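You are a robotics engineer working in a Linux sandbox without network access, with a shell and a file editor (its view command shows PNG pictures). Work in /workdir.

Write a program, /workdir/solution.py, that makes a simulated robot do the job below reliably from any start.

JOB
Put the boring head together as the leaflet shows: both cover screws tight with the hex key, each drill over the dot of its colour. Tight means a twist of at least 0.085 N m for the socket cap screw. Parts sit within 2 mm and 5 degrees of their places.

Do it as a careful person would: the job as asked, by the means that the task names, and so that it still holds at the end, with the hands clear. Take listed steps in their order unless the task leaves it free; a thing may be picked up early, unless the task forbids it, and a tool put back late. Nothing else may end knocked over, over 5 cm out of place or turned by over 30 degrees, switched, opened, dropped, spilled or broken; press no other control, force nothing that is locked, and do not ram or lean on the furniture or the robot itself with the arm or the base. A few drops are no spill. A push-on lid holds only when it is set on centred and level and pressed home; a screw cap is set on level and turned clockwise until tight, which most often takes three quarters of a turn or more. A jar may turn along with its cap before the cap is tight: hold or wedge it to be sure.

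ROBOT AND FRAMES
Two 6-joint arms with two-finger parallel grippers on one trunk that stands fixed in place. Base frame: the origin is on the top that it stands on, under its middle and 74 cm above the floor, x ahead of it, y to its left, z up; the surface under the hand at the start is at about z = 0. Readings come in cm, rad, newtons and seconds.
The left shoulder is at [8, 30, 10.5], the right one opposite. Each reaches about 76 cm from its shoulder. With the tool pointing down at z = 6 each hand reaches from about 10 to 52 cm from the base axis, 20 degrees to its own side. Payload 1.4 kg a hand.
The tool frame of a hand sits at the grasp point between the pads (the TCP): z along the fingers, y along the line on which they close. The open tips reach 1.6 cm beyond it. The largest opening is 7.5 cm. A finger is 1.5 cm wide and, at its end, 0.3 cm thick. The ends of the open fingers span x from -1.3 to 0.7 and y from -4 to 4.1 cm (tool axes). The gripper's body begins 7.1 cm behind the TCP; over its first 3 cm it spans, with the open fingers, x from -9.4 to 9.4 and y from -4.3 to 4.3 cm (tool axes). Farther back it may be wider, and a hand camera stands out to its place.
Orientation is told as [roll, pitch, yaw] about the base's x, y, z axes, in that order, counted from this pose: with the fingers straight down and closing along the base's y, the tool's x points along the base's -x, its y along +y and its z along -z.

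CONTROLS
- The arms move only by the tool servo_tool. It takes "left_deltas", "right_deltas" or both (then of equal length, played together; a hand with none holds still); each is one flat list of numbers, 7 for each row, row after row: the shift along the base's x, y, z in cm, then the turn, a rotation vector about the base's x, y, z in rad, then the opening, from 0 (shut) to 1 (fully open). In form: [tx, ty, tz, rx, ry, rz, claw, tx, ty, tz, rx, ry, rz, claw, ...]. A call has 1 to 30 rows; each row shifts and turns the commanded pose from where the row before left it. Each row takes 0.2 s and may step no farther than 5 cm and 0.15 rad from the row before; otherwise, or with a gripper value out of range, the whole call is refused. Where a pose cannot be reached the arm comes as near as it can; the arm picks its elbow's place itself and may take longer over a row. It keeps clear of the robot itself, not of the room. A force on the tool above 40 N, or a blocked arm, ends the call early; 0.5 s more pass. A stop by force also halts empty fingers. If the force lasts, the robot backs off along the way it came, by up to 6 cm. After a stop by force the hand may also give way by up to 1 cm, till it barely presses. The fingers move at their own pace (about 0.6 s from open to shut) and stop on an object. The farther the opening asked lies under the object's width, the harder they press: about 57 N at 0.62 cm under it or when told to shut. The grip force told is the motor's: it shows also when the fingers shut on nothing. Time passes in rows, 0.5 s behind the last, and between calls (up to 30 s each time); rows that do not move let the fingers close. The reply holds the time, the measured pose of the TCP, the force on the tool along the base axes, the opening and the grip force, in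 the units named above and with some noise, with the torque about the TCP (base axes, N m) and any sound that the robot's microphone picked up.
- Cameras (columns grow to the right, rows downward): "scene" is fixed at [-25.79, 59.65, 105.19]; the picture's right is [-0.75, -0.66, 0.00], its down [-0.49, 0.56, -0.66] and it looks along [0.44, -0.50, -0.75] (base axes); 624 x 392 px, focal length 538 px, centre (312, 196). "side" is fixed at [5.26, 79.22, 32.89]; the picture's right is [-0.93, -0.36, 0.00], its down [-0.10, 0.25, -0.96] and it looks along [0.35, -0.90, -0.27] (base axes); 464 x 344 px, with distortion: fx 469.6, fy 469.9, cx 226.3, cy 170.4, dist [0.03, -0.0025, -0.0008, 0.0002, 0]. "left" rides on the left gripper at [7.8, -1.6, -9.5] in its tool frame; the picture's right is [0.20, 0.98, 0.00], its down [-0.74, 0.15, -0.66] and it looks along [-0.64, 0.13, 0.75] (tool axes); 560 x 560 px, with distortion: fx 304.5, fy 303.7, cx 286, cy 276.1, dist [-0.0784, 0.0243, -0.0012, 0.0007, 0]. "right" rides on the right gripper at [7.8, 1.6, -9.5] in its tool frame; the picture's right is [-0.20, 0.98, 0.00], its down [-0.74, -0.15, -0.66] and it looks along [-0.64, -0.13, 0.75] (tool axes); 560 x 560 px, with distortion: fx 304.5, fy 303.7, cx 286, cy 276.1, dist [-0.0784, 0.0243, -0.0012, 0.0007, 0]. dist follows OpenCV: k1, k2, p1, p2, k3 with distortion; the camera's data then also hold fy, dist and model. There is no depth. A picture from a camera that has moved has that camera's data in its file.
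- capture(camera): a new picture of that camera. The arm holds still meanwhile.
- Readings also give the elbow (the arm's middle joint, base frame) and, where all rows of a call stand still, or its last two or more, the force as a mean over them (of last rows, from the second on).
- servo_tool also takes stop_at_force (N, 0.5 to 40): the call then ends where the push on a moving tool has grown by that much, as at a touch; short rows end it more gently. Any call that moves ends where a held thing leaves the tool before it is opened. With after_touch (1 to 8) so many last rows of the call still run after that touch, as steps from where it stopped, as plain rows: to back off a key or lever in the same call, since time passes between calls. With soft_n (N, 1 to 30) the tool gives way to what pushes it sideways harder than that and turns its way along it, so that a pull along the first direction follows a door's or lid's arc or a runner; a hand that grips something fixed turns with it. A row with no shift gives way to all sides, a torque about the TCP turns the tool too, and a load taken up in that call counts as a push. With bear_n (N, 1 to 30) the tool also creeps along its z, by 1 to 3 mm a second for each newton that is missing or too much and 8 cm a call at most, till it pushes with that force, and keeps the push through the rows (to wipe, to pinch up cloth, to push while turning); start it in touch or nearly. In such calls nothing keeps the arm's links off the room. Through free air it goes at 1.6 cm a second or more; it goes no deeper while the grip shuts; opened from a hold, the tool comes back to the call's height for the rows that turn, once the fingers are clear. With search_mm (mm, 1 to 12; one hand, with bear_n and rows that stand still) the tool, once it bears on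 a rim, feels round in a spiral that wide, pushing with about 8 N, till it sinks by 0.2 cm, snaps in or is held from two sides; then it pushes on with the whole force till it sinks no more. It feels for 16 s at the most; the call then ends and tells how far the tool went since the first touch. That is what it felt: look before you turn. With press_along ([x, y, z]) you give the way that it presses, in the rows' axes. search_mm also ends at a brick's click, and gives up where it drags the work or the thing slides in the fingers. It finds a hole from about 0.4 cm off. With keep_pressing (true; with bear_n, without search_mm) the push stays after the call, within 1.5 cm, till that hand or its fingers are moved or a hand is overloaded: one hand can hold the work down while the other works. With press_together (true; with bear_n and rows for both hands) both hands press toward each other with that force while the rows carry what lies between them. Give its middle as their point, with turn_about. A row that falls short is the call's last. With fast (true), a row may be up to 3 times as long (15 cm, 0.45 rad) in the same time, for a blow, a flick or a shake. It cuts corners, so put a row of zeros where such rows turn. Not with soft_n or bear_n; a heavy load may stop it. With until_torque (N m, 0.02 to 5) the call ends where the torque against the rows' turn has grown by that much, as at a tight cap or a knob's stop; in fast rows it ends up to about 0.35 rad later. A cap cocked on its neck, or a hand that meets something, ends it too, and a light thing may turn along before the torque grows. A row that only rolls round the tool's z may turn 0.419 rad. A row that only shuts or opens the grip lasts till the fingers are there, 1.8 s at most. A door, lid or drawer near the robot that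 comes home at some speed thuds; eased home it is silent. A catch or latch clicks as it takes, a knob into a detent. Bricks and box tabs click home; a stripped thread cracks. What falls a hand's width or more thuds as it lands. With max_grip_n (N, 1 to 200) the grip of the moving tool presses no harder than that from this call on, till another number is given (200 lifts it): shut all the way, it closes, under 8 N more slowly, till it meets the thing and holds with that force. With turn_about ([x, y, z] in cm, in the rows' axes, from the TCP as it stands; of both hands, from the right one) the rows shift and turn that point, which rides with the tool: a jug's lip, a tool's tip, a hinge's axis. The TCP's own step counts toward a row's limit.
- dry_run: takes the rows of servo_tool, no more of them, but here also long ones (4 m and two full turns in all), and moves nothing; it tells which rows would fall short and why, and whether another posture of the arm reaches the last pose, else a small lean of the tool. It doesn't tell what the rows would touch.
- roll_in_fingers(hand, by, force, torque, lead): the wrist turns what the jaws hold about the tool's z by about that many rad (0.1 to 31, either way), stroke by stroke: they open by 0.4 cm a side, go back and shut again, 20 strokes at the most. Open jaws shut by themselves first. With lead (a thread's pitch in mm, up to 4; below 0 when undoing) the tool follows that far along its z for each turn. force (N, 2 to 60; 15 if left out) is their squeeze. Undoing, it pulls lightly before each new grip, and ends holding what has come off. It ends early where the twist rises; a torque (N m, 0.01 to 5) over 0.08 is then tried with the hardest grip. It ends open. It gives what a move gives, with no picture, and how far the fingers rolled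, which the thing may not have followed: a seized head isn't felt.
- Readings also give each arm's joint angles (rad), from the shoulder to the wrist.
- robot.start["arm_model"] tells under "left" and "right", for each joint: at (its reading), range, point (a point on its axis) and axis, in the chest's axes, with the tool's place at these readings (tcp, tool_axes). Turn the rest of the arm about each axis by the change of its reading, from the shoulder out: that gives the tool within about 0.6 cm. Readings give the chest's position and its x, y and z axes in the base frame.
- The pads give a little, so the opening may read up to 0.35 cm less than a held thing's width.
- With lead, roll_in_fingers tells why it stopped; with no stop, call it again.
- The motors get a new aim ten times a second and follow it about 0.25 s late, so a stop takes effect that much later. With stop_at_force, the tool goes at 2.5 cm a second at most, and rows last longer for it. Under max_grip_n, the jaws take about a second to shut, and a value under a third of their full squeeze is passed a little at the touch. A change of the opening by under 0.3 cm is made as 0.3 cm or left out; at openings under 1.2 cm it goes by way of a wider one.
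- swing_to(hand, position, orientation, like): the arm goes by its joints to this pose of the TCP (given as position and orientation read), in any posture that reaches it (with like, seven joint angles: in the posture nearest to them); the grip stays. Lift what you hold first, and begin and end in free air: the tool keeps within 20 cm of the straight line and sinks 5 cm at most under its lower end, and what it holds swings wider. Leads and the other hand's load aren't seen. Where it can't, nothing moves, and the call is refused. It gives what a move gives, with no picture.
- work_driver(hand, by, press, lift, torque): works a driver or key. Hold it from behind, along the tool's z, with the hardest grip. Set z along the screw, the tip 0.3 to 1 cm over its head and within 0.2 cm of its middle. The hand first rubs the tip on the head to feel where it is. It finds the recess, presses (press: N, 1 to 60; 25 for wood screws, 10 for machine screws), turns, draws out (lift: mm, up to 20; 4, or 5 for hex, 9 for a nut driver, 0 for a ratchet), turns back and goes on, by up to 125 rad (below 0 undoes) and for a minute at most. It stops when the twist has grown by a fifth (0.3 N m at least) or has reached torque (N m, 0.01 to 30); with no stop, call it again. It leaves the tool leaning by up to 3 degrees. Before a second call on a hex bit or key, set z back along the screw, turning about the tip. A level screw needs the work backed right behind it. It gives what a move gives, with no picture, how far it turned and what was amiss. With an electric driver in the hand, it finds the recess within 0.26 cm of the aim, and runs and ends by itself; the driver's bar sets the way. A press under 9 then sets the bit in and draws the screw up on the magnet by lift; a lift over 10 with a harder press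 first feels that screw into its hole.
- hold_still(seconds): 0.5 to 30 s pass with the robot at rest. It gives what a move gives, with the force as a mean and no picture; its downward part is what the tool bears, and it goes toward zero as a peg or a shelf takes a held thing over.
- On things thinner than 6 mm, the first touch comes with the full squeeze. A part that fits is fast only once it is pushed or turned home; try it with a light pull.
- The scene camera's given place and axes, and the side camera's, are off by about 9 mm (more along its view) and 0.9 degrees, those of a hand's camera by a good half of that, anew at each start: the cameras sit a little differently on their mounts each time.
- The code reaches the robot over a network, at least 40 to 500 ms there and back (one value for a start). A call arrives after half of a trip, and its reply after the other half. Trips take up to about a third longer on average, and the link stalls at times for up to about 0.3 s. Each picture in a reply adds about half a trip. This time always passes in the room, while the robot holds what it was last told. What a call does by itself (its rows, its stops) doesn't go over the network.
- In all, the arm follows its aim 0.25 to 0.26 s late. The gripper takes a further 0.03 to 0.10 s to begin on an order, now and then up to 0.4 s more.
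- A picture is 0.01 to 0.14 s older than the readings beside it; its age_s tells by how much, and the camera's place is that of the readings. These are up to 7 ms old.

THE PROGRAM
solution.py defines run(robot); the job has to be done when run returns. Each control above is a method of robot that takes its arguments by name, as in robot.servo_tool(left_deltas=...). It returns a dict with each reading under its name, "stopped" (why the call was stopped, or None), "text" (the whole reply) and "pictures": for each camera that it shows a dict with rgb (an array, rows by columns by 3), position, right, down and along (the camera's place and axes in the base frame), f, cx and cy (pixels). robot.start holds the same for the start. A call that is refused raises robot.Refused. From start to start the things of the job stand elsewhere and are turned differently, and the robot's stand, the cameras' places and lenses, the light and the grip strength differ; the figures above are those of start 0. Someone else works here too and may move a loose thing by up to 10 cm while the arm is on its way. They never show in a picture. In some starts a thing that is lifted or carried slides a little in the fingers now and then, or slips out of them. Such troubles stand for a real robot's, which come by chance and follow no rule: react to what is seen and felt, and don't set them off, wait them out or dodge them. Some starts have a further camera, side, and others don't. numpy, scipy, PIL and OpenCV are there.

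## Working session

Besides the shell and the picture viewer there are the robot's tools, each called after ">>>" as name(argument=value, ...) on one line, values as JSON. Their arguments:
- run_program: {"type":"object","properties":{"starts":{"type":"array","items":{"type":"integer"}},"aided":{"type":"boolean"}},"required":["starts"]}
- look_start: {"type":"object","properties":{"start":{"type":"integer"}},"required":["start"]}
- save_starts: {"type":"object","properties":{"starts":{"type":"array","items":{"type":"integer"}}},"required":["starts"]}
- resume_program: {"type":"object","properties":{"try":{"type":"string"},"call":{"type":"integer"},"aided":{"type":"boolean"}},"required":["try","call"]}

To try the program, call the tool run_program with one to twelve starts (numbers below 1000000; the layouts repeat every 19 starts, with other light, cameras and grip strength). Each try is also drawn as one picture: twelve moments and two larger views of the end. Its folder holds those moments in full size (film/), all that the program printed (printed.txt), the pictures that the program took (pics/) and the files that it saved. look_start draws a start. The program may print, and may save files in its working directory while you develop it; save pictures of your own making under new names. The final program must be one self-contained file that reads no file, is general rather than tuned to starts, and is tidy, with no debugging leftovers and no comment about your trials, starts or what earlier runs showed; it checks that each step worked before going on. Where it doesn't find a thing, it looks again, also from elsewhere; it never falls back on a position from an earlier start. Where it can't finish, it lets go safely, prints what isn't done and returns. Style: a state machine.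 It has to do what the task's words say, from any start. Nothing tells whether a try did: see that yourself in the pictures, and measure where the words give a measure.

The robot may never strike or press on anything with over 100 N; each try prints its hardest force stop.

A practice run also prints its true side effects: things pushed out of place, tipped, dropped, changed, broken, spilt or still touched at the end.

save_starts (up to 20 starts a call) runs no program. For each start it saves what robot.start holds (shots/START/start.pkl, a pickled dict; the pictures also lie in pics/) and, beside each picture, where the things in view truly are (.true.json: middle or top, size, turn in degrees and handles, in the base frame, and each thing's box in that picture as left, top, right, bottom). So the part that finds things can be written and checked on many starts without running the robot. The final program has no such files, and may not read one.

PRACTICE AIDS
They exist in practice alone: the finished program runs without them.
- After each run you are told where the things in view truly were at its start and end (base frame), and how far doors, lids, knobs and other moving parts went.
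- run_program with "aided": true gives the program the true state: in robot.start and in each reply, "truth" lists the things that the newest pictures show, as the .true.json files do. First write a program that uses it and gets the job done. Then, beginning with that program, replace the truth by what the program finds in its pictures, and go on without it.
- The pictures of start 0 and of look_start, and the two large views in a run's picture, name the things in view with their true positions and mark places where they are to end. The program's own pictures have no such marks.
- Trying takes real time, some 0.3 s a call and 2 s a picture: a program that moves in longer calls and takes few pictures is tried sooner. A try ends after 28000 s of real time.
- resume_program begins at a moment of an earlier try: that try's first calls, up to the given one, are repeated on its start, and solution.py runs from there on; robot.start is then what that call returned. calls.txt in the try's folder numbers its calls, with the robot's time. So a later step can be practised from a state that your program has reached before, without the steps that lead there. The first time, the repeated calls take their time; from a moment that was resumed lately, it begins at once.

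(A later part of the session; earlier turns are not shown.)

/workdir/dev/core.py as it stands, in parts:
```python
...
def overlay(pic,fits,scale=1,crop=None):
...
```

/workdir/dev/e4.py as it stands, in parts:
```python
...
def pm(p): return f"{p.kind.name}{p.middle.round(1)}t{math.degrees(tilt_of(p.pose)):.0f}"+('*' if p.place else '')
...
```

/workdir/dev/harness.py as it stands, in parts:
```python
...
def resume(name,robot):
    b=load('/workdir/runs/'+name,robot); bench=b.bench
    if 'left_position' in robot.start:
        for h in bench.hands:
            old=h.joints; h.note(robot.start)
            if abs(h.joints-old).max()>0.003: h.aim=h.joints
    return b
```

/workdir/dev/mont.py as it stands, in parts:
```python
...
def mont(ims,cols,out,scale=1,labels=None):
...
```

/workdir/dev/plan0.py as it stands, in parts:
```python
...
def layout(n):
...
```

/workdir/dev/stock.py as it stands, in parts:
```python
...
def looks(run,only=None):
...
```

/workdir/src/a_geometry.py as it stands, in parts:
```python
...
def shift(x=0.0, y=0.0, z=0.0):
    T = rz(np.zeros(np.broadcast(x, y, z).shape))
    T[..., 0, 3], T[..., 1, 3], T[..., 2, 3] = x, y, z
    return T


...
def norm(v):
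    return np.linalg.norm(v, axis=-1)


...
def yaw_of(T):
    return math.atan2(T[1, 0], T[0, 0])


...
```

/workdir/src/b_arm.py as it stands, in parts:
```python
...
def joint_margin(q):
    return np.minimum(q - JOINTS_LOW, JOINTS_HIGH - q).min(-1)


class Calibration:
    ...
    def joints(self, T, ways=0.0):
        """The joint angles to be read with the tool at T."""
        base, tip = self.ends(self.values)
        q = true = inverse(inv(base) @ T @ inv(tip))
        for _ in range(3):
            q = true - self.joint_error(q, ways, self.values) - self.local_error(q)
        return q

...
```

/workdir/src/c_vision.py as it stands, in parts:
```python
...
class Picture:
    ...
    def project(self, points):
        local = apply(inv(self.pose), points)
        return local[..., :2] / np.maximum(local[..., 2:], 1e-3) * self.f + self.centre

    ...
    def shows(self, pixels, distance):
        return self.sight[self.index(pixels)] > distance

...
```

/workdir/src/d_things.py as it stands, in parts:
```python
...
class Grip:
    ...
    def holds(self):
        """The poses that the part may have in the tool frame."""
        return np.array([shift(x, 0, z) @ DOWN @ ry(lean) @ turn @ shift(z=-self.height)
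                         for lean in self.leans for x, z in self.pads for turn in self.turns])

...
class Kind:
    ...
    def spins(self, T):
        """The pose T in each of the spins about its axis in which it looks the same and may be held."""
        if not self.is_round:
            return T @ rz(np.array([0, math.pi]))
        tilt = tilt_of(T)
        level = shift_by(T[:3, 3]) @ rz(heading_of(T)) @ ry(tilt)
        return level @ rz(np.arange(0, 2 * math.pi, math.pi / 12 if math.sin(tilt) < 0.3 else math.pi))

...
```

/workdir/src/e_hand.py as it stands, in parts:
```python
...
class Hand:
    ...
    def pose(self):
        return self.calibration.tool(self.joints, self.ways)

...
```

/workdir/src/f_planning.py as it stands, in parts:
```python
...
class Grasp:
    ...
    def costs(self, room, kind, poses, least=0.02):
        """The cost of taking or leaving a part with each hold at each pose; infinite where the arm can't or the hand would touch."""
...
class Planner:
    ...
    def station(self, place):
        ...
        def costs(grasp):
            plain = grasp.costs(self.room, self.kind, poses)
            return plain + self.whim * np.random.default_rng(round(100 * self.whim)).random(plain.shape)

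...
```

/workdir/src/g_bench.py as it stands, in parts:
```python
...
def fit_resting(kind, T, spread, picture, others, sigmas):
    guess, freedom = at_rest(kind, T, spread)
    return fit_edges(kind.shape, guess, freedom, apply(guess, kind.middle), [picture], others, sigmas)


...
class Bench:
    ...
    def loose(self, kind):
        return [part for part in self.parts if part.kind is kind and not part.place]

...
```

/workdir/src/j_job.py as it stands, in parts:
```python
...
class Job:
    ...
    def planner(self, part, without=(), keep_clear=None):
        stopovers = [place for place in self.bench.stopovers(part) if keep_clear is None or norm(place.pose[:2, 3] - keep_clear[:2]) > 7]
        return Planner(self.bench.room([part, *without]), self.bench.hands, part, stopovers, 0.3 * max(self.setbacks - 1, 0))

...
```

```bash
cd /workdir; cat src/j_job.py; cat dev/e4.py dev/harness.py dev/core.py dev/ed.py
```

```text
# ---------------------------------------------------------------------------
# The job: a state machine
# ---------------------------------------------------------------------------

SURVEY_LOOKS = 20       # at most, before the work begins
LOOKS_AFTER_LOSS = 6    # for a part that has got away, while there is other work to do
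MOST_LOOKS = 45         # for a part that a step needs
MOST_SETBACKS = 14      # in one step


class State(Enum):
    LOCATE = auto()
    CHOOSE = auto()
    SEARCH = auto()
    TAKE = auto()
    BRING = auto()
    INSERT = auto()
    RELEASE = auto()
    APPROACH = auto()
    STROKE = auto()
    PULL_TIGHT = auto()
    RECOVER = auto()
    DUMP = auto()
    GIVE_UP = auto()
    FINISH = auto()
    DONE = auto()


@dataclass(frozen=True)
class Step:
    kind: Kind
    place: Place
    drives: bool = False

    def __str__(self):
        where = f"at y = {self.place.pose[1, 3]:.1f} cm in the head"
        if self.kind is KEY:
            return f"tighten the screw {where}" if self.drives else "put the key back into its block"
        return f"put the {self.kind.name} into its place {where}"


class Job:
    def __init__(self, robot):
        self.robot, self.bench, self.key_home = robot, None, None
        self.step, self.part, self.carry, self.driver = None, None, None, None
        self.hand, self.when_held = None, State.BRING
        self.looks = 0          # since the last part was taken
        self.setbacks = 0       # in this step
        self.fumbles = 0        # with the part that is held
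        self.given_up = False

    def run(self):
        state = State.LOCATE
        while state is not State.DONE:
            try:
                state = getattr(self, state.name.lower())()
            except (Trouble, self.robot.Refused) as trouble:
                print(f"Setback: {trouble}.")
                self.setbacks += 1
                state = State.RECOVER

    def open_steps(self):
        """What is still to be done, in the leaflet's order."""
        bench = self.bench
        steps = [Step(kind, place) for kind in (SPINDLE, COVER, SCREW) for place in kind.places if not bench.seated(place)]
        steps += [Step(KEY, place, drives=True) for place in SCREW.places if not (bench.seated(place) and bench.seated(place).tight)]
        steps += [Step(RED_DRILL if redness > 0 else BLACK_DRILL, place) for place, redness in zip(DRILL_PLACES, bench.redness)
                  if not bench.seated(place)]
        steps += [Step(PIN, place) for place in PIN.places if not bench.seated(place)]
        gaps = [difference(key.pose, KEY.aligned(self.key_home.pose, key.pose)) for key in bench.loose(KEY) if self.key_home]
        if self.key_home and not any(norm(gap[:3]) < 0.5 and norm(gap[3:]) < 0.3 for gap in gaps):
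            steps.append(Step(KEY, self.key_home))
        return steps

    def planner(self, part, without=(), keep_clear=None):
        stopovers = [place for place in self.bench.stopovers(part) if keep_clear is None or norm(place.pose[:2, 3] - keep_clear[:2]) > 7]
        return Planner(self.bench.room([part, *without]), self.bench.hands, part, stopovers, 0.3 * max(self.setbacks - 1, 0))

    def plan(self, part, step, without=()):
        planner = self.planner(part, without)
        return planner.to(driving_station(step.place) if step.drives else planner.station(step.place))

    def begin(self, part, chain, drives=False):
        self.part, self.carry, self.hand = part, chain[0], chain[0].hand
        self.when_held = State.APPROACH if drives and len(chain) == 1 else State.BRING
        return self.when_held if self.hand.held else State.TAKE

    def locate(self):
        """Finds the kit in the pictures of the fixed cameras; if need be again, with the hands out of the way."""
        pictures, cameras = self.robot.start["pictures"], [name for name in ("scene", "side") if name in self.robot.start["pictures"]]
        for _ in range(4):
            for name in cameras:
                kit = locate_kit(pictures[name])
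                if kit is not None:
                    self.bench = Bench(self.robot, kit)
                    self.hand = self.bench.hands[0]
                    self.hand.open_to(FULL_OPENING)
                    return State.CHOOSE
            self.robot.servo_tool(left_deltas=[-2, 3, 1, 0, 0, 0, 1] * 2, right_deltas=[-2, -3, 1, 0, 0, 0, 1] * 2)
            pictures = {name: self.robot.capture(camera=name)["pictures"][name] for name in cameras}
        print("Not done: nothing of the job, as the kit was not found.")
        return State.DONE

    def choose(self):
        """Decides what to do next from what is known of the bench."""
        bench = self.bench
        is_lacking = any(bench.lacks(kind) for kind in KINDS)
        if not bench.surveyed:
            if self.looks < SURVEY_LOOKS and (is_lacking or not all(hand.is_calibrated for hand in bench.hands)):
                return State.SEARCH
            bench.surveyed = True
        if self.key_home is None and bench.loose(KEY):
            self.key_home = Place(KEY.sockets[0].pose @ rz(yaw_of(bench.loose(KEY)[0].pose)), KEY.sockets[0].depth)
        steps = [step for step in self.open_steps() if not self.given_up or step.place is self.key_home]
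        if not steps:
            return State.DUMP if bench.holder else State.FINISH
        if steps[0] != self.step:
            self.step, self.setbacks = steps[0], 0
        if bench.holder:
            return self.choose_for_held(bench.holder.held, steps)
        if not bench.loose(self.step.kind):
            return State.SEARCH if self.looks < MOST_LOOKS else State.GIVE_UP
        if is_lacking and self.looks < LOOKS_AFTER_LOSS and bench.unseen.sum() > 10:
            return State.SEARCH
        return self.choose_part()

    def choose_for_held(self, part, steps):
        """A held part goes on to its place if its turn has come and it sits well in the fingers, and else aside."""
        step = next((step for step in steps if step.kind is part.kind and (step == self.step or step.place is self.key_home)), None)
        if step and self.fumbles < 2:
            chain = self.plan(part, step)
            if cost_of(chain) < math.inf:
                return self.begin(part, chain, step.drives)
        chain = self.planner(part).aside()
        return self.begin(part, chain) if self.fumbles < 4 and cost_of(chain) < math.inf else State.DUMP

    def choose_part(self):
        """Picks the part for the step, or one that is in the way."""
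        bench, step = self.bench, self.step
        for other in bench.in_the_way(step.kind, step.place):
            chain = self.plan(other, step) if other.kind is step.kind else self.planner(other, keep_clear=other.middle).aside()
            if cost_of(chain) < math.inf:
                return self.begin(other, chain, step.drives and other.kind is KEY)
        parts, plans = sorted(bench.loose(step.kind), key=lambda part: norm(part.middle - step.place.pose[:3, 3])), []
        for part in parts:
            plans.append((part, self.plan(part, step)))
            if cost_of(plans[-1][1]) < CARRY_COST + 2:
                break
        part, chain = min(plans, key=lambda plan: cost_of(plan[1]))
        if cost_of(chain) < math.inf:
            return self.begin(part, chain, step.drives)
        for part in parts:
            near = [other for other in bench.parts if other is not part and not other.place and norm(other.middle - part.middle) < 12]
            for other in sorted(near, key=lambda other: norm(other.middle - part.middle)):
                chain = self.planner(other, keep_clear=part.middle).aside()
                if cost_of(chain) < math.inf and cost_of(self.plan(part, step, near)) < math.inf:
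                    return self.begin(other, chain)
            part.seen_from = math.inf
            bench.suspect(part.middle)
        print(f"Setback: there is no way to take a {step.kind.name} to its place.")
        self.setbacks += 1
        return State.SEARCH if self.setbacks < MOST_SETBACKS else State.GIVE_UP

    def search(self):
        bench = self.bench
        self.looks += 1
        if bench.unseen.sum() < 5:
            bench.suspect_everywhere()
        hands = [hand for hand in bench.hands if not hand.is_calibrated]
        _, self.hand, joints = bench.best_lookout(hands if hands and self.looks > 8 else bench.hands)
        self.hand.open_to(FULL_OPENING)
        bench.travel(self.hand, joints)
        bench.take_stock(bench.look(self.hand))
        return State.CHOOSE

    def take(self):
        self.looks = self.fumbles = 0
        take_up(self.bench, self.part, self.carry)
        if self.when_held is State.BRING:
            planner = self.planner(self.hand.held)
            self.carry = planner.carry(planner.start, planner.station(self.carry.put))
        return self.when_held if self.carry.cost < math.inf else State.CHOOSE

    def bring(self):
        bring_over(self.bench, self.hand, self.carry.put)
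        return State.INSERT

    def insert(self):
        if self.carry.put.depth:
            Insertion(self.bench, self.hand, self.carry.put).run()
        else:
            set_down(self.hand, self.carry.put)
        return State.RELEASE

    def release(self):
        """Whether the part sits where it should is seen in the picture taken here: a step stays open until it does."""
        let_go(self.bench, self.hand)
        self.setbacks += 0.5
        return State.CHOOSE if self.setbacks < MOST_SETBACKS else State.GIVE_UP

    def approach(self):
        self.driver = Driver(self.bench, self.hand, self.bench.seated(self.step.place))
        self.driver.approach()
        return State.STROKE

    def stroke(self):
        if self.driver.misses > 15 or self.driver.strokes > 30:
            raise Trouble("the key does not drive the screw home")
        if self.driver.make_stroke():
            return State.PULL_TIGHT
        self.driver.go_back()
        return State.STROKE

    def pull_tight(self):
        is_tight = self.driver.pull_tight()
        self.driver.ease_off()
        if not is_tight:
            self.driver.go_back()
            return State.STROKE
        self.driver.check_seated()
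        self.fumbles = 0
        return State.CHOOSE

    def recover(self):
        """Gets the hand clear, finds out whether it still holds its part, and looks at what is there now."""
        bench, hand = self.bench, self.hand
        if self.setbacks >= MOST_SETBACKS:
            return State.GIVE_UP
        if hand.has_lost_hold:
            bench.suspect((hand.pose @ hand.held.pose)[:3, 3])
            hand.held, self.looks = None, 0
        self.fumbles += 1
        for _ in range(3):
            if clearance(bench.room(), hand, hand.joints[None], hand.balls())[0] < BERTH / 2:
                hand.rise(2.5)
        if hand.held:
            hand.open_to(0)
            bench.take_stock(bench.look(hand), hand.held.kind.shape.placed(hand.pose @ hand.held.pose))
        else:
            hand.open_to(max(hand.width, 3.5))
            bench.take_stock(bench.look(hand))
        return State.CHOOSE

    def dump(self):
        lay_down(self.bench, self.bench.holder)
        self.looks = 0
        return State.CHOOSE

    def give_up(self):
        """Leaves the assembly as it is; what remains is to put down what is held and to return the key."""
        if self.given_up:
            return State.FINISH
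        self.given_up, self.setbacks, self.looks = True, 0, 0
        return State.RECOVER

    def finish(self):
        for hand in self.bench.hands:
            try:
                if hand.held:
                    lay_down(self.bench, hand)
                self.bench.park(hand)
            except (Trouble, self.robot.Refused) as trouble:
                print(f"Not done: clear the {hand.name} hand, as {trouble}.")
        steps = self.open_steps()
        print("\n".join(f"Not done: {step}." for step in steps) or "The boring head is put together.")
        return State.DONE


def run(robot):
    Job(robot).run()
from harness import *
from plan0 import desc, truth_parts
def rd(h):
    r=h.reply; return f"F{np.array(r[h.name+'_wrist_force'])} T{np.array(r[h.name+'_torque'])} w{h.width:.2f}"
def held(h): return ph(h.pose@h.held.pose)
def org(b):
    k=SHOULDERS['left']@inv(b.hands[0].calibration.shoulder); return (32.5 if k[0,3]<35 else 37.5, 5*round(k[1,3]/5))
def truths(b):
    t=Dev.truth
    if not t: return []
    if isinstance(t,dict): t=t.get('things',t)
    return truth_parts([x for x in t if 'centre' in x and 'yaw' in x and 'tilt' in x],org(b))
def err(b,kind,T):
    m=apply(T,kind.middle); c=[p for p in truths(b) if p.kind is kind]
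    if not c: return '(no truth)'
    p=min(c,key=lambda p:norm(p.middle-m))
    return f'(err {m-p.middle} true t{math.degrees(tilt_of(p.pose)):.0f})' if norm(p.middle-m)<2 else '(FALSE?)'
def pm(p): return f"{p.kind.name}{p.middle.round(1)}t{math.degrees(tilt_of(p.pose)):.0f}"+('*' if p.place else '')
def hook(obj,name):
    def deco(f):
        o=getattr(obj,name); setattr(obj,name,lambda *a,**k: f(o,*a,**k))
    return deco
@hook(core,'find_held')
def _(o,b,h,p):
    old=h.held.pose; ok=o(b,h,p); f,g=Dev.all[-2:]; k=shift(z=h.grip.height)
    dbg('  held',ok,f'firm s{f.support:.2f} n{f.count} slid s{g.support:.2f}',dd(h.held.pose@k,old@k),held(h),err(b,h.held.kind,h.pose@h.held.pose)); return ok
@hook(Hand,'move_to')
def _(o,h,T,**k):
    o(h,T,**k)
    if k.get('touching') and h.held: dbg('    touch',(T@h.held.pose)[:3,3],held(h),rd(h))
@hook(Driver,'turn')
def _(o,d,*a,**k):
    s=o(d,*a,**k); dbg('    turned',bool(s),held(d.hand),f'top {d.top:.2f} c{d.centre} spin {d.spin:.2f}',rd(d.hand)) if k or a[1]<d.top else 0
    return s
@hook(Bench,'take_stock')
def _(o,b,p,*a):
    old={q:q.place for q in b.parts}; o(b,p,*a)
    s=''.join(f' +{pm(q)}{err(b,q.kind,q.pose)}' for q in b.parts if q not in old)+''.join(f' -{pm(q)}' for q in old if q not in b.parts)
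    s+=''.join(f' ={pm(q)}{err(b,q.kind,q.pose)}' for q in old if q in b.parts and old[q] is not q.place)
    if s or not p.trusted: dbg('  stock',s if p.trusted else 'untrusted')
@hook(Job,'begin')
def _(o,j,part,chain,drives=False):
    dbg('PLAN',j.step,'|',pm(part) if not j.bench.holder else 'held '+part.kind.name,desc(chain)); return o(j,part,chain,drives)
def watch(name):
    @hook(Job,name)
    def _(o,j):
        if name=='choose': os.makedirs(Dev.out+'/s',exist_ok=True); save(j,f'{Dev.out}/s/{Dev.n}.pkl')
        elif name not in ('stroke','bring','insert'): dbg(name.upper())
        try: return o(j)
        except Trouble as t: dbg('TROUBLE',name,t); raise
for _s in State:
    if _s is not State.DONE: watch(_s.name.lower())
def quick():
    @hook(Job,'stroke')
    def _(o,j):
        j.driver.screw.tight=True; j.hand.rise(1.5); return State.CHOOSE
def go(j,state=State.CHOOSE):
    j.locate=lambda: state; j.run()
def pack(parts): return [(p.kind.name,p.pose,None if p.place is None else p.kind.places.index(p.place),p.tight) for p in parts]
@hook(Bench,'look')
def _(o,b,h,**k):
    p=o(b,h,**k)
    with open(Dev.out+'/looks.pkl','ab') as f:
        pickle.dump(dict(n=Dev.n,npic=Dev.npic,hand=h.name,pose=p.pose,trusted=p.trusted,tint=p.tint,mount=h.calibration.mount,width=h.width,org=org(b),
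            held=h.held and (h.held.kind.name,h.pose@h.held.pose),parts=pack(b.parts),truth=pack(truths(b)),fixtures=b.fixtures[len(KIT.solids):]),f)
    return p
@hook(Calibration,'carry_over')
def _(o,c,T):
    if c.shoulder[1,3]>0 and len(c.sights): dbg('  kit slid',T[:2,3],f'{math.degrees(yaw_of(T)):.2f}')
    o(c,T)
@hook(core,'range_by_touch')
def _(o,b,h,z):
    old=h.pose@h.held.pose; o(b,h,z); dbg('  ranged',(h.pose@h.held.pose-old)[:3,3])
def true_of(h,name,near):
    t=h.reply.get('truth') or []
    if isinstance(t,dict): t=t.get('things',[])
    c=[x for x in t if name in x['name'] and 'centre' in x]
    return c and min(c,key=lambda x:norm(np.array(x['centre'])-near)).get('foot_top_z')
def hard_push():
    done=set()
    @hook(Job,'release')
    def _(o,j):
        h=j.hand; k=h.held.kind
        if k in (RED_DRILL,PIN,SPINDLE) and k not in done and j.carry.put.pose[0,3]==0:
            done.add(k); T=h.pose; near=apply(T@h.held.pose,k.middle)+(*org(j.bench),0)
            for d in (0.8,1.5,2.2,0.2):
                h.move_to(shift(z=-d)@T,touching=True,step=0.4); dbg('PUSHTEST',k.name,d,true_of(h,k.name.split()[-1],near))
        return o(j)
import core, traceback
from core import *
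class Dev:
    truth=None; limit=2400; org=None; all=[]; n=0; npic=0; pic=None; fits=[]; out='.'; t=0; draw=True; verbose=True; file=sys.stdout
class Recorder:
    def __init__(s,robot):
        s._r=robot; s.start=robot.start; s.Refused=robot.Refused; s._f=open('calls.pkl','wb'); s._dump('start',{},robot.start)
    def _dump(s,name,kw,r):
        r=dict(r); r['pictures']={k:{**v,'rgb':cv2.imencode('.png',v['rgb'])[1]} for k,v in (r.get('pictures') or {}).items()}
        pickle.dump((name,kw,r),s._f); s._f.flush()
    def __getattr__(s,name):
        def call(**kw):
            r=getattr(s._r,name)(**kw); s._dump(name,kw,r); after(name,kw,r); return r
        return call
def after(name,kw,r):
    Dev.n+=1; Dev.t=r.get('time_s',Dev.t)
    if Dev.t>Dev.limit: raise End('time limit')
    if name=='capture': Dev.truth=r.get('truth')
    ex=[l for l in r.get('text','').split('\n') if ('reach' in l or 'short' in l or 'would meet' in l or 'sound' in l)]
    if ex or r.get('stopped'): dbg(f'  !! {name}',r.get('stopped'),[e[:200] for e in ex])
def dbg(*a):
    if Dev.verbose: print(f'#{Dev.n} p{Dev.npic} {Dev.t:.0f}s',*a,flush=True,file=Dev.file)
def records(run):
    f=open(glob.glob(f'/workdir/runs/{run}*/calls.pkl')[0],'rb')
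    while True:
        try: name,kw,r=pickle.load(f)
        except EOFError: return
        for v in r['pictures'].values(): v['rgb']=cv2.imdecode(v['rgb'],1)
        yield name,kw,r
class End(BaseException): pass
class Replayer:
    class Refused(Exception): pass
    def __init__(s,run,skip=0):
        s._g=records(run); s.start=next(s._g)[2]
        for _ in range(skip): next(s._g)
    def __getattr__(s,name):
        def call(**kw):
            try: n,k,r=next(s._g)
            except StopIteration: raise End('log ends')
            if n!=name: raise End(f'diverged at {Dev.n}: {n} recorded, {name} called')
            after(name,kw,r); return r
        return call
def flush():
    if Dev.pic is not None and Dev.draw:
        os.makedirs(Dev.out+'/ov',exist_ok=True); cv2.imwrite(f'{Dev.out}/ov/{Dev.npic:03d}.jpg',overlay(Dev.pic,Dev.fits,2,(20,20,600,430)),[cv2.IMWRITE_JPEG_QUALITY,88])
    Dev.pic=None; Dev.fits=[]
_fe=core.fit_edges
def fe(shape,*a,**k):
    f=_fe(shape,*a,**k)
    if Dev.draw: mark(f); Dev.fits.append(f)
    f.shape=shape; Dev.last=f; Dev.all=Dev.all[-5:]+[f]; return f
core.fit_edges=fit_edges=fe
_cap=Hand.capture
def cap(self):
    flush(); Dev.npic+=1; Dev.pic=_cap(self); return Dev.pic
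Hand.capture=cap
_learn=Calibration.learn
def learn(self,q,ways,camera,cov):
    T=self.tool(q,ways); Dev.innov=dd(camera@inv(self.mount),T)+f' s{Dev.last.support:.2f} n{Dev.last.count}'; _learn(self,q,ways,camera,cov)
Calibration.learn=learn
_look=Bench.look
def look(self,hand,*a,**k):
    Dev.innov=None; p=_look(self,hand,*a,**k)
    if Dev.verbose>1 or Dev.innov is None: dbg('look',hand.name,Dev.innov or f'no kit fit s{Dev.last.support:.2f} n{Dev.last.count}')
    return p
Bench.look=look
def _ids():
    d={}
    for k in KINDS:
        d[k.name]=k
        for n in ('places','sockets','grips'):
            for i,o in enumerate(getattr(k,n)): d[f'{k.name}.{n}.{i}']=o
    return d
def save(obj,name):
    ids={id(o):k for k,o in _ids().items()}
    class P(pickle.Pickler):
        def persistent_id(s,o):
            if isinstance(o,(Recorder,Replayer)): return 'robot'
            if id(o) in ids: return ids[id(o)]
            if isinstance(o,Fit): return 'none'
        def reducer_override(s,o):
            if isinstance(o,Picture): return (object.__new__,(Picture,),{k:(v.astype(np.float16) if k=='sight' else v) for k,v in o.__dict__.items() if k not in ('rgb','likelihood')})
            return NotImplemented
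    import gzip
    with gzip.open(name,'wb',1) as f: P(f).dump((obj,Dev.n,Dev.npic))
def load(name,robot):
    import gzip
    ids=_ids()
    class U(pickle.Unpickler):
        def persistent_load(s,i): return robot if i=='robot' else None if i=='none' else ids[i]
    obj,Dev.n,Dev.npic=U(gzip.open(glob.glob(name)[0],'rb')).load(); return obj
def launch(robot,main):
    t=time.time(); Dev.file=open('log.txt','w'); dbg(time.strftime('%X'))
    try: main(Recorder(robot))
    except End as e: print(e)
    except Exception: traceback.print_exc(file=sys.stdout)
    flush(); import resource; print(f'real {time.time()-t:.0f}s cpu {time.process_time():.0f}s calls {Dev.n} pics {Dev.npic} mem {resource.getrusage(0).ru_maxrss//1024}')
def replay(run,main,skip=0):
    Dev.out='/workdir/v'
    try: main(Replayer(run,skip))
    except End as e: print(e)
    flush()
def resume(name,robot):
    b=load('/workdir/runs/'+name,robot); bench=b.bench
    if 'left_position' in robot.start:
        for h in bench.hands:
            old=h.joints; h.note(robot.start)
            if abs(h.joints-old).max()>0.003: h.aim=h.joints
    return b
import glob,pickle,sys,os,time
for _f in sorted(glob.glob('/workdir/src/[a-y]_*.py')):
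    exec(compile(open(_f).read(),_f,'exec'),globals())
np.set_printoptions(precision=2,suppress=True,linewidth=170)
cv2.setNumThreads(1)
from mont import mont
ORIG={0:(37.5,-5),3:(32.5,5),18:(32.5,5),4:(32.5,-10),5:(37.5,0),7:(32.5,-5),9:(37.5,10),10:(32.5,10),13:(32.5,10),15:(32.5,10),16:(37.5,-5)}
def overlay(pic,fits,scale=1,crop=None):
    im=cv2.resize((255*(pic.rgb[:,:,::-1]/255)**0.75).astype(np.uint8),None,fx=scale,fy=scale,interpolation=cv2.INTER_CUBIC)
    for fit in fits:
        if not hasattr(fit,'marks'): mark(fit)
        for p,px,s in fit.marks:
            if p!=id(pic): continue
            for q,w in zip(px,s):
                c=tuple(np.rint((q+0.5)*scale-0.5).astype(int)); cv2.circle(im,c,0 if scale<3 else 1,(0,255,0) if w>0.4 else (0,0,255),-1)
    if crop is not None: x0,y0,x1,y1=[int(max(0,c)*scale) for c in crop]; im=im[y0:y1,x0:x1]
    return im
def mark(fit): fit.marks=[(id(m.picture),m.picture.project(apply(fit.pose,m.points)),m.found(fit.pose)) for m in fit.matches]
def ph(T):
    "place, tilt, heading"
    return f"[{T[0,3]:.2f} {T[1,3]:.2f} {T[2,3]:.2f}] t{math.degrees(angle(T[:3,2],UP)):.1f} h{math.degrees(math.atan2(T[1,2],T[0,2])):.0f}"
def dd(A,B):
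    d=difference(A,B); return f"{d[:3]} {np.degrees(d[3:]).round(1)}"
def sub(f,a,b,n=1):
    import glob
    f=glob.glob(f'/workdir/src/{f}_*.py')[0] if len(f)==1 else f
    s=open(f).read(); assert s.count(a)>=1,(f,a); assert n==0 or s.count(a)==n,(f,a,s.count(a)); open(f,'w').write(s.replace(a,b))
def between(f,a,b,new):
    "replaces from the start of a up to the start of b"
    import glob
    f=glob.glob(f'/workdir/src/{f}_*.py')[0] if len(f)==1 else f
    s=open(f).read(); assert s.count(a)==1,(f,a,s.count(a)); i=s.index(a); j=s.index(b,i+len(a)) if b else len(s); open(f,'w').write(s[:i]+new+s[j:])
```

```bash
cd /workdir/dev; cp -r ../src ../old/src_029; cat plan0.py stock.py stats.py rep.py ov.py; grep -n "matches" ../src/*.py | grep -v "^../src/c_"; tail -n 30 ../runs/029_start50/log.txt | cut -c1-220
```

```text
from harness import *
import json
NAMES={'geared spindle':SPINDLE,'socket cap screw':SCREW,'red dowel drill':RED_DRILL,'black dowel drill':BLACK_DRILL,'brass index pin':PIN,'yellow t-handle hex key':KEY,'gear cover plate':COVER}
def truth_parts(things,org):
    out=[]
    for t in things:
        k=NAMES.get(t['name'])
        if k is None: continue
        c=np.array(t['centre'])-(*org,0)
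        if k is COVER: T=shift(*c)@rz(math.radians(t['yaw']+90))@shift(z=-0.4)
        elif k is KEY: T=shift(*c)@rz(math.radians(t['yaw']+90))@shift(z=-4.5)
        else: T=shift(*c)@rz(math.radians(t['yaw']))@ry(math.radians(t['tilt']))@shift(z=-k.length/2)
        out.append(Part(k,T))
    return out
def layout(n):
    s=pickle.load(open(f'/workdir/shots/{n}/start.pkl','rb'))
    class R: start=s
    org=ORIG.get(n%19,(37.5,5)); b=Bench(R,shift(*org)); b.surveyed=True; things={}
    for f in glob.glob(f'/workdir/shots/{n}/pics/*.true.json'):
        for t in json.load(open(f))['things']: things[(t['name'],tuple(t['centre']))]=t
    b.parts=truth_parts(things.values(),org)
    if not any(p.kind is KEY for p in b.parts): b.parts.append(Part(KEY,KEY.sockets[0].pose))
    for p in b.parts:
        if p.kind is SCREW and tilt_of(p.pose)>1: p.pose=SCREW.resting(1.428,heading_of(p.pose),(*p.middle[:2],KIT.heights(p.middle[None])[0]))
    return b
def desc(chain):
    if cost_of(chain)==math.inf: return 'NONE'
    return ' > '.join(f"{c.hand.name[0]} g{c.grip.height} lean{math.degrees(math.atan2(c.hold[0,2],-c.hold[2,2])):.0f} c{c.cost-CARRY_COST:.1f} @{ph(c.put.pose)}" for c in chain)
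if __name__=='__main__':
  for n in map(int,sys.argv[1:]):
    b=layout(n); print('LAYOUT',n,ORIG.get(n,(37.5,5)),[k.name for k in KINDS if b.lacks(k)]); t=time.time()
    b.redness=np.array([1,-1,1,-1,1,-1.]); j=Job(None); j.bench=b; j.looks=100
    def begin(part,chain,drives=False,o=j.begin):
        if len(chain)>1 or cost_of(chain)>CARRY_COST+2 or part.kind is not j.step.kind or part.kind is KEY: print('  ',f'{time.time()-t:.0f}s',j.step.kind.name,':',part.kind.name,ph(part.pose),desc(chain))
        return o(part,chain,drives)
    j.begin=begin
    for it in range(60):
        s=j.choose()
        if s in (State.SEARCH,State.GIVE_UP):
            print('   STUCK',j.step,[ph(p.pose) for p in b.loose(j.step.kind)])
            if j.step.kind is KEY: break
            c=b.loose(j.step.kind)
            if c: b.parts.remove(c[0])
            p=Part(j.step.kind,j.step.place.pose); p.update(p.pose,10); b.parts.append(p); continue
        if s in (State.FINISH,State.DUMP): print('  ',s); break
        h=j.hand
        if s is State.TAKE: b.parts.remove(j.part); h.held=Part(j.part.kind,j.carry.hold); h.grip=j.carry.grip
        if j.when_held is State.APPROACH: b.seated(j.step.place).tight=True; continue
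        p=Part(h.held.kind,j.carry.put.pose); p.update(p.pose,10); b.parts.append(p); h.held=None
    print(f'  {time.time()-t:.0f}s')
from e4 import *
Dev.draw=False; Dev.verbose=0
KN={k.name:k for k in KINDS}
def unpack(l): return [Part(KN[n],T,place=None if i is None else KN[n].places[i],tight=t) for n,T,i,t in l]
def looks(run,only=None):
    f=open((glob.glob(f'/workdir/runs/{run}*/looks.pkl')+glob.glob(f'/workdir/v/{run}*/looks.pkl'))[0],'rb'); L={}
    while True:
        try: d=pickle.load(f); L[d['n']]=d
        except EOFError: break
    first=min(L)
    for i,(name,kw,r) in enumerate(records(run)):
        if i>max(L): return
        if i in L and name=='capture' and (only is None or L[i]['npic'] in only):
            d=L[i]; p=Picture(r['pictures'][d['hand']],d['tint']); p.pose=d['mount']; hide_behind_gripper(p,d['width']); p.pose=d['pose']; p.trusted=d['trusted']
            d['parts']=unpack(d['parts']); d['truth']=unpack(d['truth']); d['fixtures']=KIT.solids+d['fixtures']
            if d['held']: d['fixtures']=d['fixtures']+KN[d['held'][0]].shape.placed(d['held'][1])
            yield p,d
if __name__=='__main__':
  rows=[]; rnd=np.random.default_rng(0)
  for run in sys.argv[2:]:
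    for p,d in looks(run):
        if d['held'] or not p.trusted: continue
        for q in d['parts']:
            if q.kind is COVER and q.place: continue
            real=any(t.kind is q.kind and norm(t.middle-q.middle)<1.0 for t in d['truth']) or q.kind is KEY
            oth=d['fixtures']+[s for o in d['parts'] if o is not q for s in o.solids]
            dist=norm(q.middle-p.eye)
            if dist>45: continue
            f=fit_resting(q.kind,q.pose,0.4,p,oth,(4,2,1))
            if f.count>=10: rows.append((q.kind.name,'seat' if q.place else 'real' if real else 'false',f.count,f.support,dist,run,d['npic']))
            if not q.place and real and f.count>=10:
                a=rnd.uniform(0,6.28); f=fit_resting(q.kind,shift(4*math.cos(a),4*math.sin(a))@q.pose,0.4,p,oth,(4,2,1))
                if f.count>=10: rows.append((q.kind.name,'null',f.count,f.support,dist,run,d['npic']))
  pickle.dump(rows,open(sys.argv[1],'wb'))
import pickle,sys,numpy as np
rows=sum([pickle.load(open(f,'rb')) for f in sys.argv[1:]],[])
np.set_printoptions(precision=2,suppress=True,linewidth=170)
for k in sorted({r[0] for r in rows}):
    for t in ('real','seat','null','false'):
        s=''
        for lo,hi in ((10,20),(20,50),(50,999)):
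            v=[r[3] for r in rows if r[0]==k and r[1]==t and lo<=r[2]<hi]
            s+=f"{len(v):4d} {str(np.percentile(v,[3,20,50] if t in('real','seat') else [50,80,97])) if v else '':18s}"
        print(f'{k:12s}{t:6s}',s)
from e4 import *
run,last=sys.argv[1],int(sys.argv[2])
quick(); Dev.draw=False; Dev.verbose=int(sys.argv[3]) if len(sys.argv)>3 else 0
Dev.out='/workdir/v/'+run; os.makedirs(Dev.out,exist_ok=True)
if os.path.exists(Dev.out+'/looks.pkl'): os.remove(Dev.out+'/looks.pkl')
@hook(Job,'choose')
def _(o,j):
    if Dev.n>last: raise End('enough')
    return o(j)
try: Job(Replayer(run)).run()
except End as e: print(run,e,Dev.n)
import sys,glob,cv2
from mont import mont
run=sys.argv[1]; d='/workdir/v' if run=='v' else glob.glob(f'/workdir/runs/{run}*')[0]
idx=[int(a) for a in sys.argv[2].split(',')]; cols=int(sys.argv[3]); sc=float(sys.argv[4])
ims=[cv2.imread(f'{d}/ov/{i:03d}.jpg') for i in idx]
if len(sys.argv)>5: x0,y0,x1,y1=map(int,sys.argv[5].split(',')); ims=[i[y0:y1,x0:x1] for i in ims]
mont(ims,cols,'/workdir/v/a.png',sc,idx)
#602 p139 846s SEARCH
#605 p140 852s SEARCH
#608 p141 856s SEARCH
#611 p142 861s SEARCH
#614 p143 866s SEARCH
#617 p144 871s SEARCH
#620 p145 876s SEARCH
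#623 p146 880s SEARCH
#626 p147 885s SEARCH
#629 p148 890s SEARCH
#632 p149 894s SEARCH
#635 p150 899s SEARCH
#638 p151 904s SEARCH
#641 p152 909s GIVE_UP
#641 p152 909s RECOVER
#643 p153 912s SEARCH
#646 p154 916s SEARCH
#649 p155 921s SEARCH
#652 p156 926s SEARCH
#655 p157 931s SEARCH
#658 p158 936s SEARCH
#661 p159 940s SEARCH
#664 p160 945s SEARCH
#667 p161 950s SEARCH
#670 p162 954s SEARCH
#673 p163 959s SEARCH
#676 p164 964s SEARCH
#679 p165 969s SEARCH
#682 p166 974s GIVE_UP
#682 p166 974s FINISH
```

```bash
cd /workdir/dev; grep -v "touch \[\|kit slid\|SEARCH$\|  held" ../runs/029_start50/log.txt | tail -n 32 | cut -c1-250; echo; grep -v "touch \[\|kit slid\|SEARCH$\|  held" ../runs/029_start48/log.txt | grep -n "key\|screw\|TROUBLE" | cut -c1-260 | tail -n 22; ls ../runs/029_start50/s | sort -n | tail -n 50 | tr '\n' ' '; ls ../runs/029_start48/s | sort -n | tail -n 50 | tr '\n' ' '
```

```text
#445 p103 645s PLAN put the black drill into its place at y = 4.8 cm in the head | black drill[ -2.9 -23.    4. ]t1 r g4.4 lean-30 c0.6 @[0.00 4.80 5.30] t0.0 h0
#445 p103 645s TAKE
#467 p108 675s RELEASE
#470 p109 678s   stock  =black drill[0.  4.8 8.1]t0*(err [-0.16  0.04 -0.15] true t0)
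#470 p109 678s PLAN put the red drill into its place at y = 1.6 cm in the head | red drill[  2.  -31.8   4. ]t0 r g4.4 lean-30 c0.5 @[0.00 1.60 5.30] t0.0 h0
#470 p109 678s TAKE
#494 p114 710s RELEASE
#497 p115 713s   stock  =red drill[0.  1.7 8.1]t1*(err [-0.19  0.07 -0.11] true t0)
#497 p115 713s PLAN put the black drill into its place at y = -1.6 cm in the head | black drill[  2.  -27.4   4. ]t1 r g4.4 lean-22 c0.3 @[0.00 -1.60 5.30] t0.0 h0
#497 p115 713s TAKE
#519 p120 742s RELEASE
#522 p121 745s   stock  =black drill[ 0.  -1.6  8.1]t0*(err [-0.07  0.09 -0.11] true t0)
#522 p121 745s PLAN put the red drill into its place at y = -4.8 cm in the head | red drill[ -3.  -31.8   4. ]t1 r g4.4 lean-22 c0.3 @[0.00 -4.80 5.30] t0.0 h0
#522 p121 745s TAKE
#546 p126 777s RELEASE
#549 p127 780s   stock  =red drill[ 0.  -4.8  8.1]t0*(err [-0.09  0.04 -0.09] true t0)
#549 p127 780s PLAN put the black drill into its place at y = -8.0 cm in the head | black drill[ -3.  -27.4   4. ]t1 r g4.4 lean-22 c0.3 @[0.00 -8.00 5.30] t0.0 h0
#549 p127 780s TAKE
#570 p132 806s RELEASE
#573 p133 809s   stock  =black drill[ 0.  -8.   8.1]t0*(err [-0.07 -0.01 -0.12] true t0)
#573 p133 809s PLAN put the index pin into its place at y = -14.4 cm in the head | index pin[  6.7 -24.2   3.3]t1 r g2.75 lean-7 c0.7 @[0.00 -14.40 2.27] t0.0 h0
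#573 p133 809s TAKE
#596 p138 839s PUSHTEST index pin 0.8 [2.3, 7.2]
#597 p138 840s PUSHTEST index pin 1.5 [2.3, 7.2]
#598 p138 841s PUSHTEST index pin 2.2 [2.3, 7.2]
#599 p138 843s PUSHTEST index pin 0.2 [2.3, 7.2]
#599 p138 843s RELEASE
#602 p139 846s   stock  =index pin[  0.  -14.4   4.7]t1*(err [-0.08  0.01 -0.11] true t0)
#641 p152 909s GIVE_UP
#641 p152 909s RECOVER
#682 p166 974s GIVE_UP
#682 p166 974s FINISH

6:#12 p3 19s   stock  +index pin[-13.4  20.4   3.3]t0(err [-0.01 -0.02 -0.05] true t0) +spindle[-11.2   9.5   3.5]t0(err [-0.    0.02 -0.01] true t0) +screw[ -6.6 -12.7   1.3]t80(err [-0.02 -0.03  0.03] true t80) +screw[-6.5 33.6  1.3]t80(err [ 0.19 -0.15  0.0
9:#40 p11 78s   stock  +key[ 19.2 -25.9   0.5]t100(no truth)
21:#72 p18 124s   stock  +screw[ 8.1 11.5  1.3]t80(FALSE?)
26:#96 p24 155s   stock  -screw[ 8.1 11.5  1.3]t80
40:#182 p40 264s TROUBLE take the spindle is not as it was
61:#310 p68 441s PLAN put the screw into its place at y = -11.2 cm in the head | screw[ -6.6 -12.7   1.3]t80 l g1.7 lean-98 c2.0 @[-13.00 12.47 1.16] t80.2 h-90 > l g1.7 lean-60 c3.2 @[0.00 -11.20 4.00] t0.0 h0
64:#329 p74 470s PLAN put the screw into its place at y = -11.2 cm in the head | screw[-13.   11.6   1.3]t80 l g1.7 lean-60 c3.2 @[0.00 -11.20 4.00] t0.0 h0
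67:#353 p80 501s   stock  -key[ 18.8 -25.1   0.3]t101 =screw[ -0.  -11.2   5.1]t0*(err [-0.31  0.    0.07] true t0)
68:#357 p81 512s   stock  +key[ 10.4 -27.    5.6]t1(no truth)
71:#399 p95 564s PLAN put the key back into its block | key[ 10.4 -27.    5.6]t1 r g8.2 lean-11 c0.6 @[10.50 -27.00 1.10] t0.0 h0
63.pkl 88.pkl 125.pkl 167.pkl 211.pkl 234.pkl 259.pkl 264.pkl 267.pkl 290.pkl 309.pkl 332.pkl 356.pkl 374.pkl 398.pkl 412.pkl 445.pkl 470.pkl 497.pkl 522.pkl 549.pkl 573.pkl 602.pkl 605.pkl 608.pkl 611.pkl 614.pkl 617.pkl 620.pkl 623.pkl 626.pkl 629.pkl 632.pkl 635.pkl 638.pkl 641.pkl 643.pkl 646.pkl 649.pkl 652.pkl 655.pkl 658.pkl 661.pkl 664.pkl 667.pkl 670.pkl 673.pkl 676.pkl 679.pkl 682.pkl 1.pkl 5.pkl 9.pkl 12.pkl 16.pkl 19.pkl 22.pkl 26.pkl 30.pkl 33.pkl 36.pkl 40.pkl 68.pkl 92.pkl 133.pkl 178.pkl 184.pkl 214.pkl 234.pkl 280.pkl 310.pkl 329.pkl 353.pkl 357.pkl 361.pkl 364.pkl 367.pkl 370.pkl 373.pkl 376.pkl 379.pkl 382.pkl 385.pkl 388.pkl 391.pkl 394.pkl 397.pkl 399.pkl 426.pkl 
```

```bash
cd /workdir/dev; grep -n "key" ../runs/029_start50/log.txt | grep -v "touch \[" | cut -c1-260; cat > /tmp/a.py <<'E'
from e4 import *
class R: start={}
j=resume('029_start50/s/602.pkl',R); b=j.bench
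k=b.loose(KEY)[0]; print(ph(k.pose),math.degrees(yaw_of(k.pose)),'home',math.degrees(yaw_of(j.key_home.pose)))
pl=j.planner(k); goal=pl.station(j.key_home)
for g in pl.grasps:
    print(g.hand.name,g.grip.height,g.grip.spare,pl.start.costs(g).min(),goal.costs(g).min())
print(len(pl.stopovers),[ph(s.poses[0]) for s in pl.stopovers])
j=resume('029_start48/s/353.pkl',R); b=j.bench
print([pm(p) for p in b.parts])
k=b.loose(SCREW)[0]; print(ph(k.pose),k.seen_from)
pl=j.planner(k); goal=pl.station(SCREW.places[1])
for g in pl.grasps:
    print(g.hand.name,g.grip.height,g.grip.spare,pl.start.costs(g).min(),goal.costs(g).min())
from plan0 import layout
b0=layout(10); print([ph(p.pose) for p in b0.loose(SCREW)])
E
PYTHONPATH=$PYTHONPATH:. python /tmp/a.py
```

```text
4:#5 p1 8s   stock  +red drill[ -3.  -31.8   4. ]t0(err [-0.02  0.04 -0.05] true t0) +red drill[  2. -23.   4.]t0(err [ 0.02  0.03 -0.05] true t0) +black drill[ -3. -23.   4.]t0(err [ 0.02 -0.   -0.05] true t0) +black drill[ -3.  -27.4   4. ]t0(err [-0.01 -0. 
187:#332 p78 477s PLAN tighten the screw at y = -11.2 cm in the head | key[ 10.3 -26.9   5.6]t3 r g8.2 lean-11 c3.0 @[0.00 -11.20 4.00] t0.0 h0
196:#356 p84 514s PLAN tighten the screw at y = 11.2 cm in the head | held key r g8.2 lean-11 c0.2 @[-10.00 1.00 0.90] t0.0 h0 > l g8.2 lean-11 c0.2 @[0.00 11.20 4.00] t0.0 h0
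210:#374 p88 536s PLAN tighten the screw at y = 11.2 cm in the head | key[-10.    1.    5.7]t0 l g8.2 lean-11 c0.2 @[0.00 11.20 4.00] t0.0 h0
220:#398 p94 579s PLAN put the red drill into its place at y = 8.0 cm in the head | held key l g8.2 lean-10 c0.2 @[-10.00 5.50 0.90] t0.0 h0
[-10.21 5.53 0.97] t8.5 h-21 59.738474613853114 home -0.15986556886634562
left 8.2 2.0 0.02420049448655369 inf
right 8.2 2.0 inf inf
left 5.5 1.2 inf inf
right 5.5 1.2 inf inf
left 8.2 0.5 inf inf
right 8.2 0.5 inf inf
left 5.5 0.5 inf inf
right 5.5 0.5 inf inf
18 ['[10.50 -27.00 1.10] t0.0 h0', '[10.50 -27.00 1.10] t0.0 h0', '[10.50 -27.00 1.10] t0.0 h0', '[10.50 -27.00 1.10] t0.0 h0', '[10.50 -27.00 1.10] t0.0 h0', '[10.50 -27.00 1.10] t0.0 h0', '[-10.00 1.00 0.90] t0.0 h0', '[-10.00 1.00 0.90] t0.0 h0', '[-10.00 1.00 0.90] t0.0 h0', '[-10.00 1.00 0.90] t0.0 h0', '[-10.00 1.00 0.90] t0.0 h0', '[-10.00 1.00 0.90] t0.0 h0', '[-10.00 5.50 0.90] t0.0 h0', '[-10.00 5.50 0.90] t0.0 h0', '[-10.00 5.50 0.90] t0.0 h0', '[-10.00 5.50 0.90] t0.0 h0', '[-10.00 5.50 0.90] t0.0 h0', '[-10.00 5.50 0.90] t0.0 h0']
['red drill[ -3.  -31.8   4.1]t1', 'red drill[  1.9 -23.    4. ]t0', 'red drill[  2.  -31.8   4. ]t0', 'black drill[ -3. -23.   4.]t1', 'black drill[ -3.  -27.5   4.1]t2', 'black drill[  1.9 -27.5   4. ]t0', 'index pin[-13.4  20.4   3.3]t1', 'screw[-6.7 33.7  1.3]t80', 'spindle[-0.  -8.   4.7]t1*', 'spindle[-0.  -4.8  4.7]t1*', 'spindle[-0.  -1.6  4.7]t1*', 'spindle[-0.   1.6  4.7]t1*', 'spindle[-0.   4.8  4.7]t1*', 'spindle[-0.   8.   4.7]t1*', 'cover[0.  0.  4.4]t1*', 'screw[ -0.  -11.2   5.1]t0*']
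[-6.15 34.53 1.16] t80.2 h-123 14.586179252383216
left 1.7 1.2 inf 4.774593015615988e-05
right 1.7 1.2 inf 1.0417426715179183
left 1.0 0.9 inf inf
right 1.0 0.9 inf inf
left 1.7 0.5 inf 0.6672607178230183
right 1.7 0.5 inf 1.3980770299306344
left 1.0 0.5 inf inf
right 1.0 0.5 inf inf
['[-6.30 32.91 1.18] t81.8 h114']
```

```bash
cd /workdir/dev; cat > /tmp/a.py <<'E'
from stock import *
ims=[];idx=[]
for p,d in looks('029_start48'):
    P=np.array([-6.7,33.7,1.3]); px=p.project(P)
    if norm(P-p.eye)<30 and p.shows(px,FAR/2) and d['npic']<90:
        q=[q for q in d['parts'] if q.kind is SCREW and norm(q.middle-P)<2]; t=[q for q in d['truth'] if q.kind is SCREW and norm(q.middle-P)<2]
        if not q: continue
        f=fit_resting(SCREW,q[0].pose,0.4,p,d['fixtures'],(4,2,1))
        print(d['npic'],round(norm(P-p.eye)),ph(q[0].pose),t and ph(t[0].pose),f.support,f.count)
        ims.append(overlay(p,[f],4,(px[0]-40,px[1]-40,px[0]+40,px[1]+40))); idx.append(d['npic'])
mont(ims[:8],4,'/workdir/v/a.png',1,idx[:8])
class R: start={}
j=resume('029_start50/s/602.pkl',R); b=j.bench; h=b.hands[1]
for yaw in (-0.4,-0.2,0,0.2,0.4):
  tools=KEY.spins(j.key_home.pose@rz(yaw))@inv(HANDLE_GRIP.holds[0])
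  q=h.calibration.joints(shift(z=np.linspace(0,3.2,3))[:,None,None]@tools); print(yaw,joint_margin(q).T.ravel(), q[2])
E
PYTHONPATH=$PYTHONPATH:. python /tmp/a.py
```

```text
56 30 [-6.15 34.53 1.16] t80.2 h-123 [-6.31 32.91 1.13] t80.0 h114 0.8478119144279477 23
82 30 [-6.15 34.53 1.16] t80.2 h-123 [-6.21 32.91 1.13] t80.0 h114 0.8077144086145815 66
84 30 [-6.20 34.58 1.16] t80.2 h-122 [-6.21 32.91 1.13] t80.0 h114 0.8038014388799041 66
86 30 [-6.18 34.56 1.16] t80.2 h-122 [-6.21 32.91 1.13] t80.0 h114 0.7982305233630784 66
88 30 [-6.20 34.56 1.16] t80.3 h-122 [-6.21 32.91 1.13] t80.0 h114 0.8111408721761452 67
-0.4 [-0.07 -0.06 -0.13  0.29  0.22  0.16] [[[ 0.18  0.76  0.88  1.67 -0.16 -2.12]
  [ 0.18  0.67  1.04  1.38  0.17  1.02]]]
-0.2 [ 0.05 -0.01 -0.09  0.24  0.18  0.11] [[[ 0.18  0.74  0.91  1.62 -0.17 -1.92]
  [ 0.18  0.68  1.01  1.43  0.19  1.22]]]
0 [ 0.1   0.03 -0.04  0.2   0.13  0.06] [[[ 0.18  0.73  0.93  1.57 -0.19 -1.72]
  [ 0.18  0.69  0.99  1.48  0.2   1.42]]]
0.2 [0.15 0.08 0.01 0.15 0.08 0.01] [[[ 0.18  0.71  0.96  1.52 -0.19 -1.51]
  [ 0.18  0.71  0.96  1.53  0.21  1.63]]]
0.4 [ 0.2   0.13  0.06  0.1   0.03 -0.04] [[[ 0.18  0.69  0.99  1.47 -0.18 -1.31]
  [ 0.18  0.73  0.93  1.58  0.2   1.83]]]
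```

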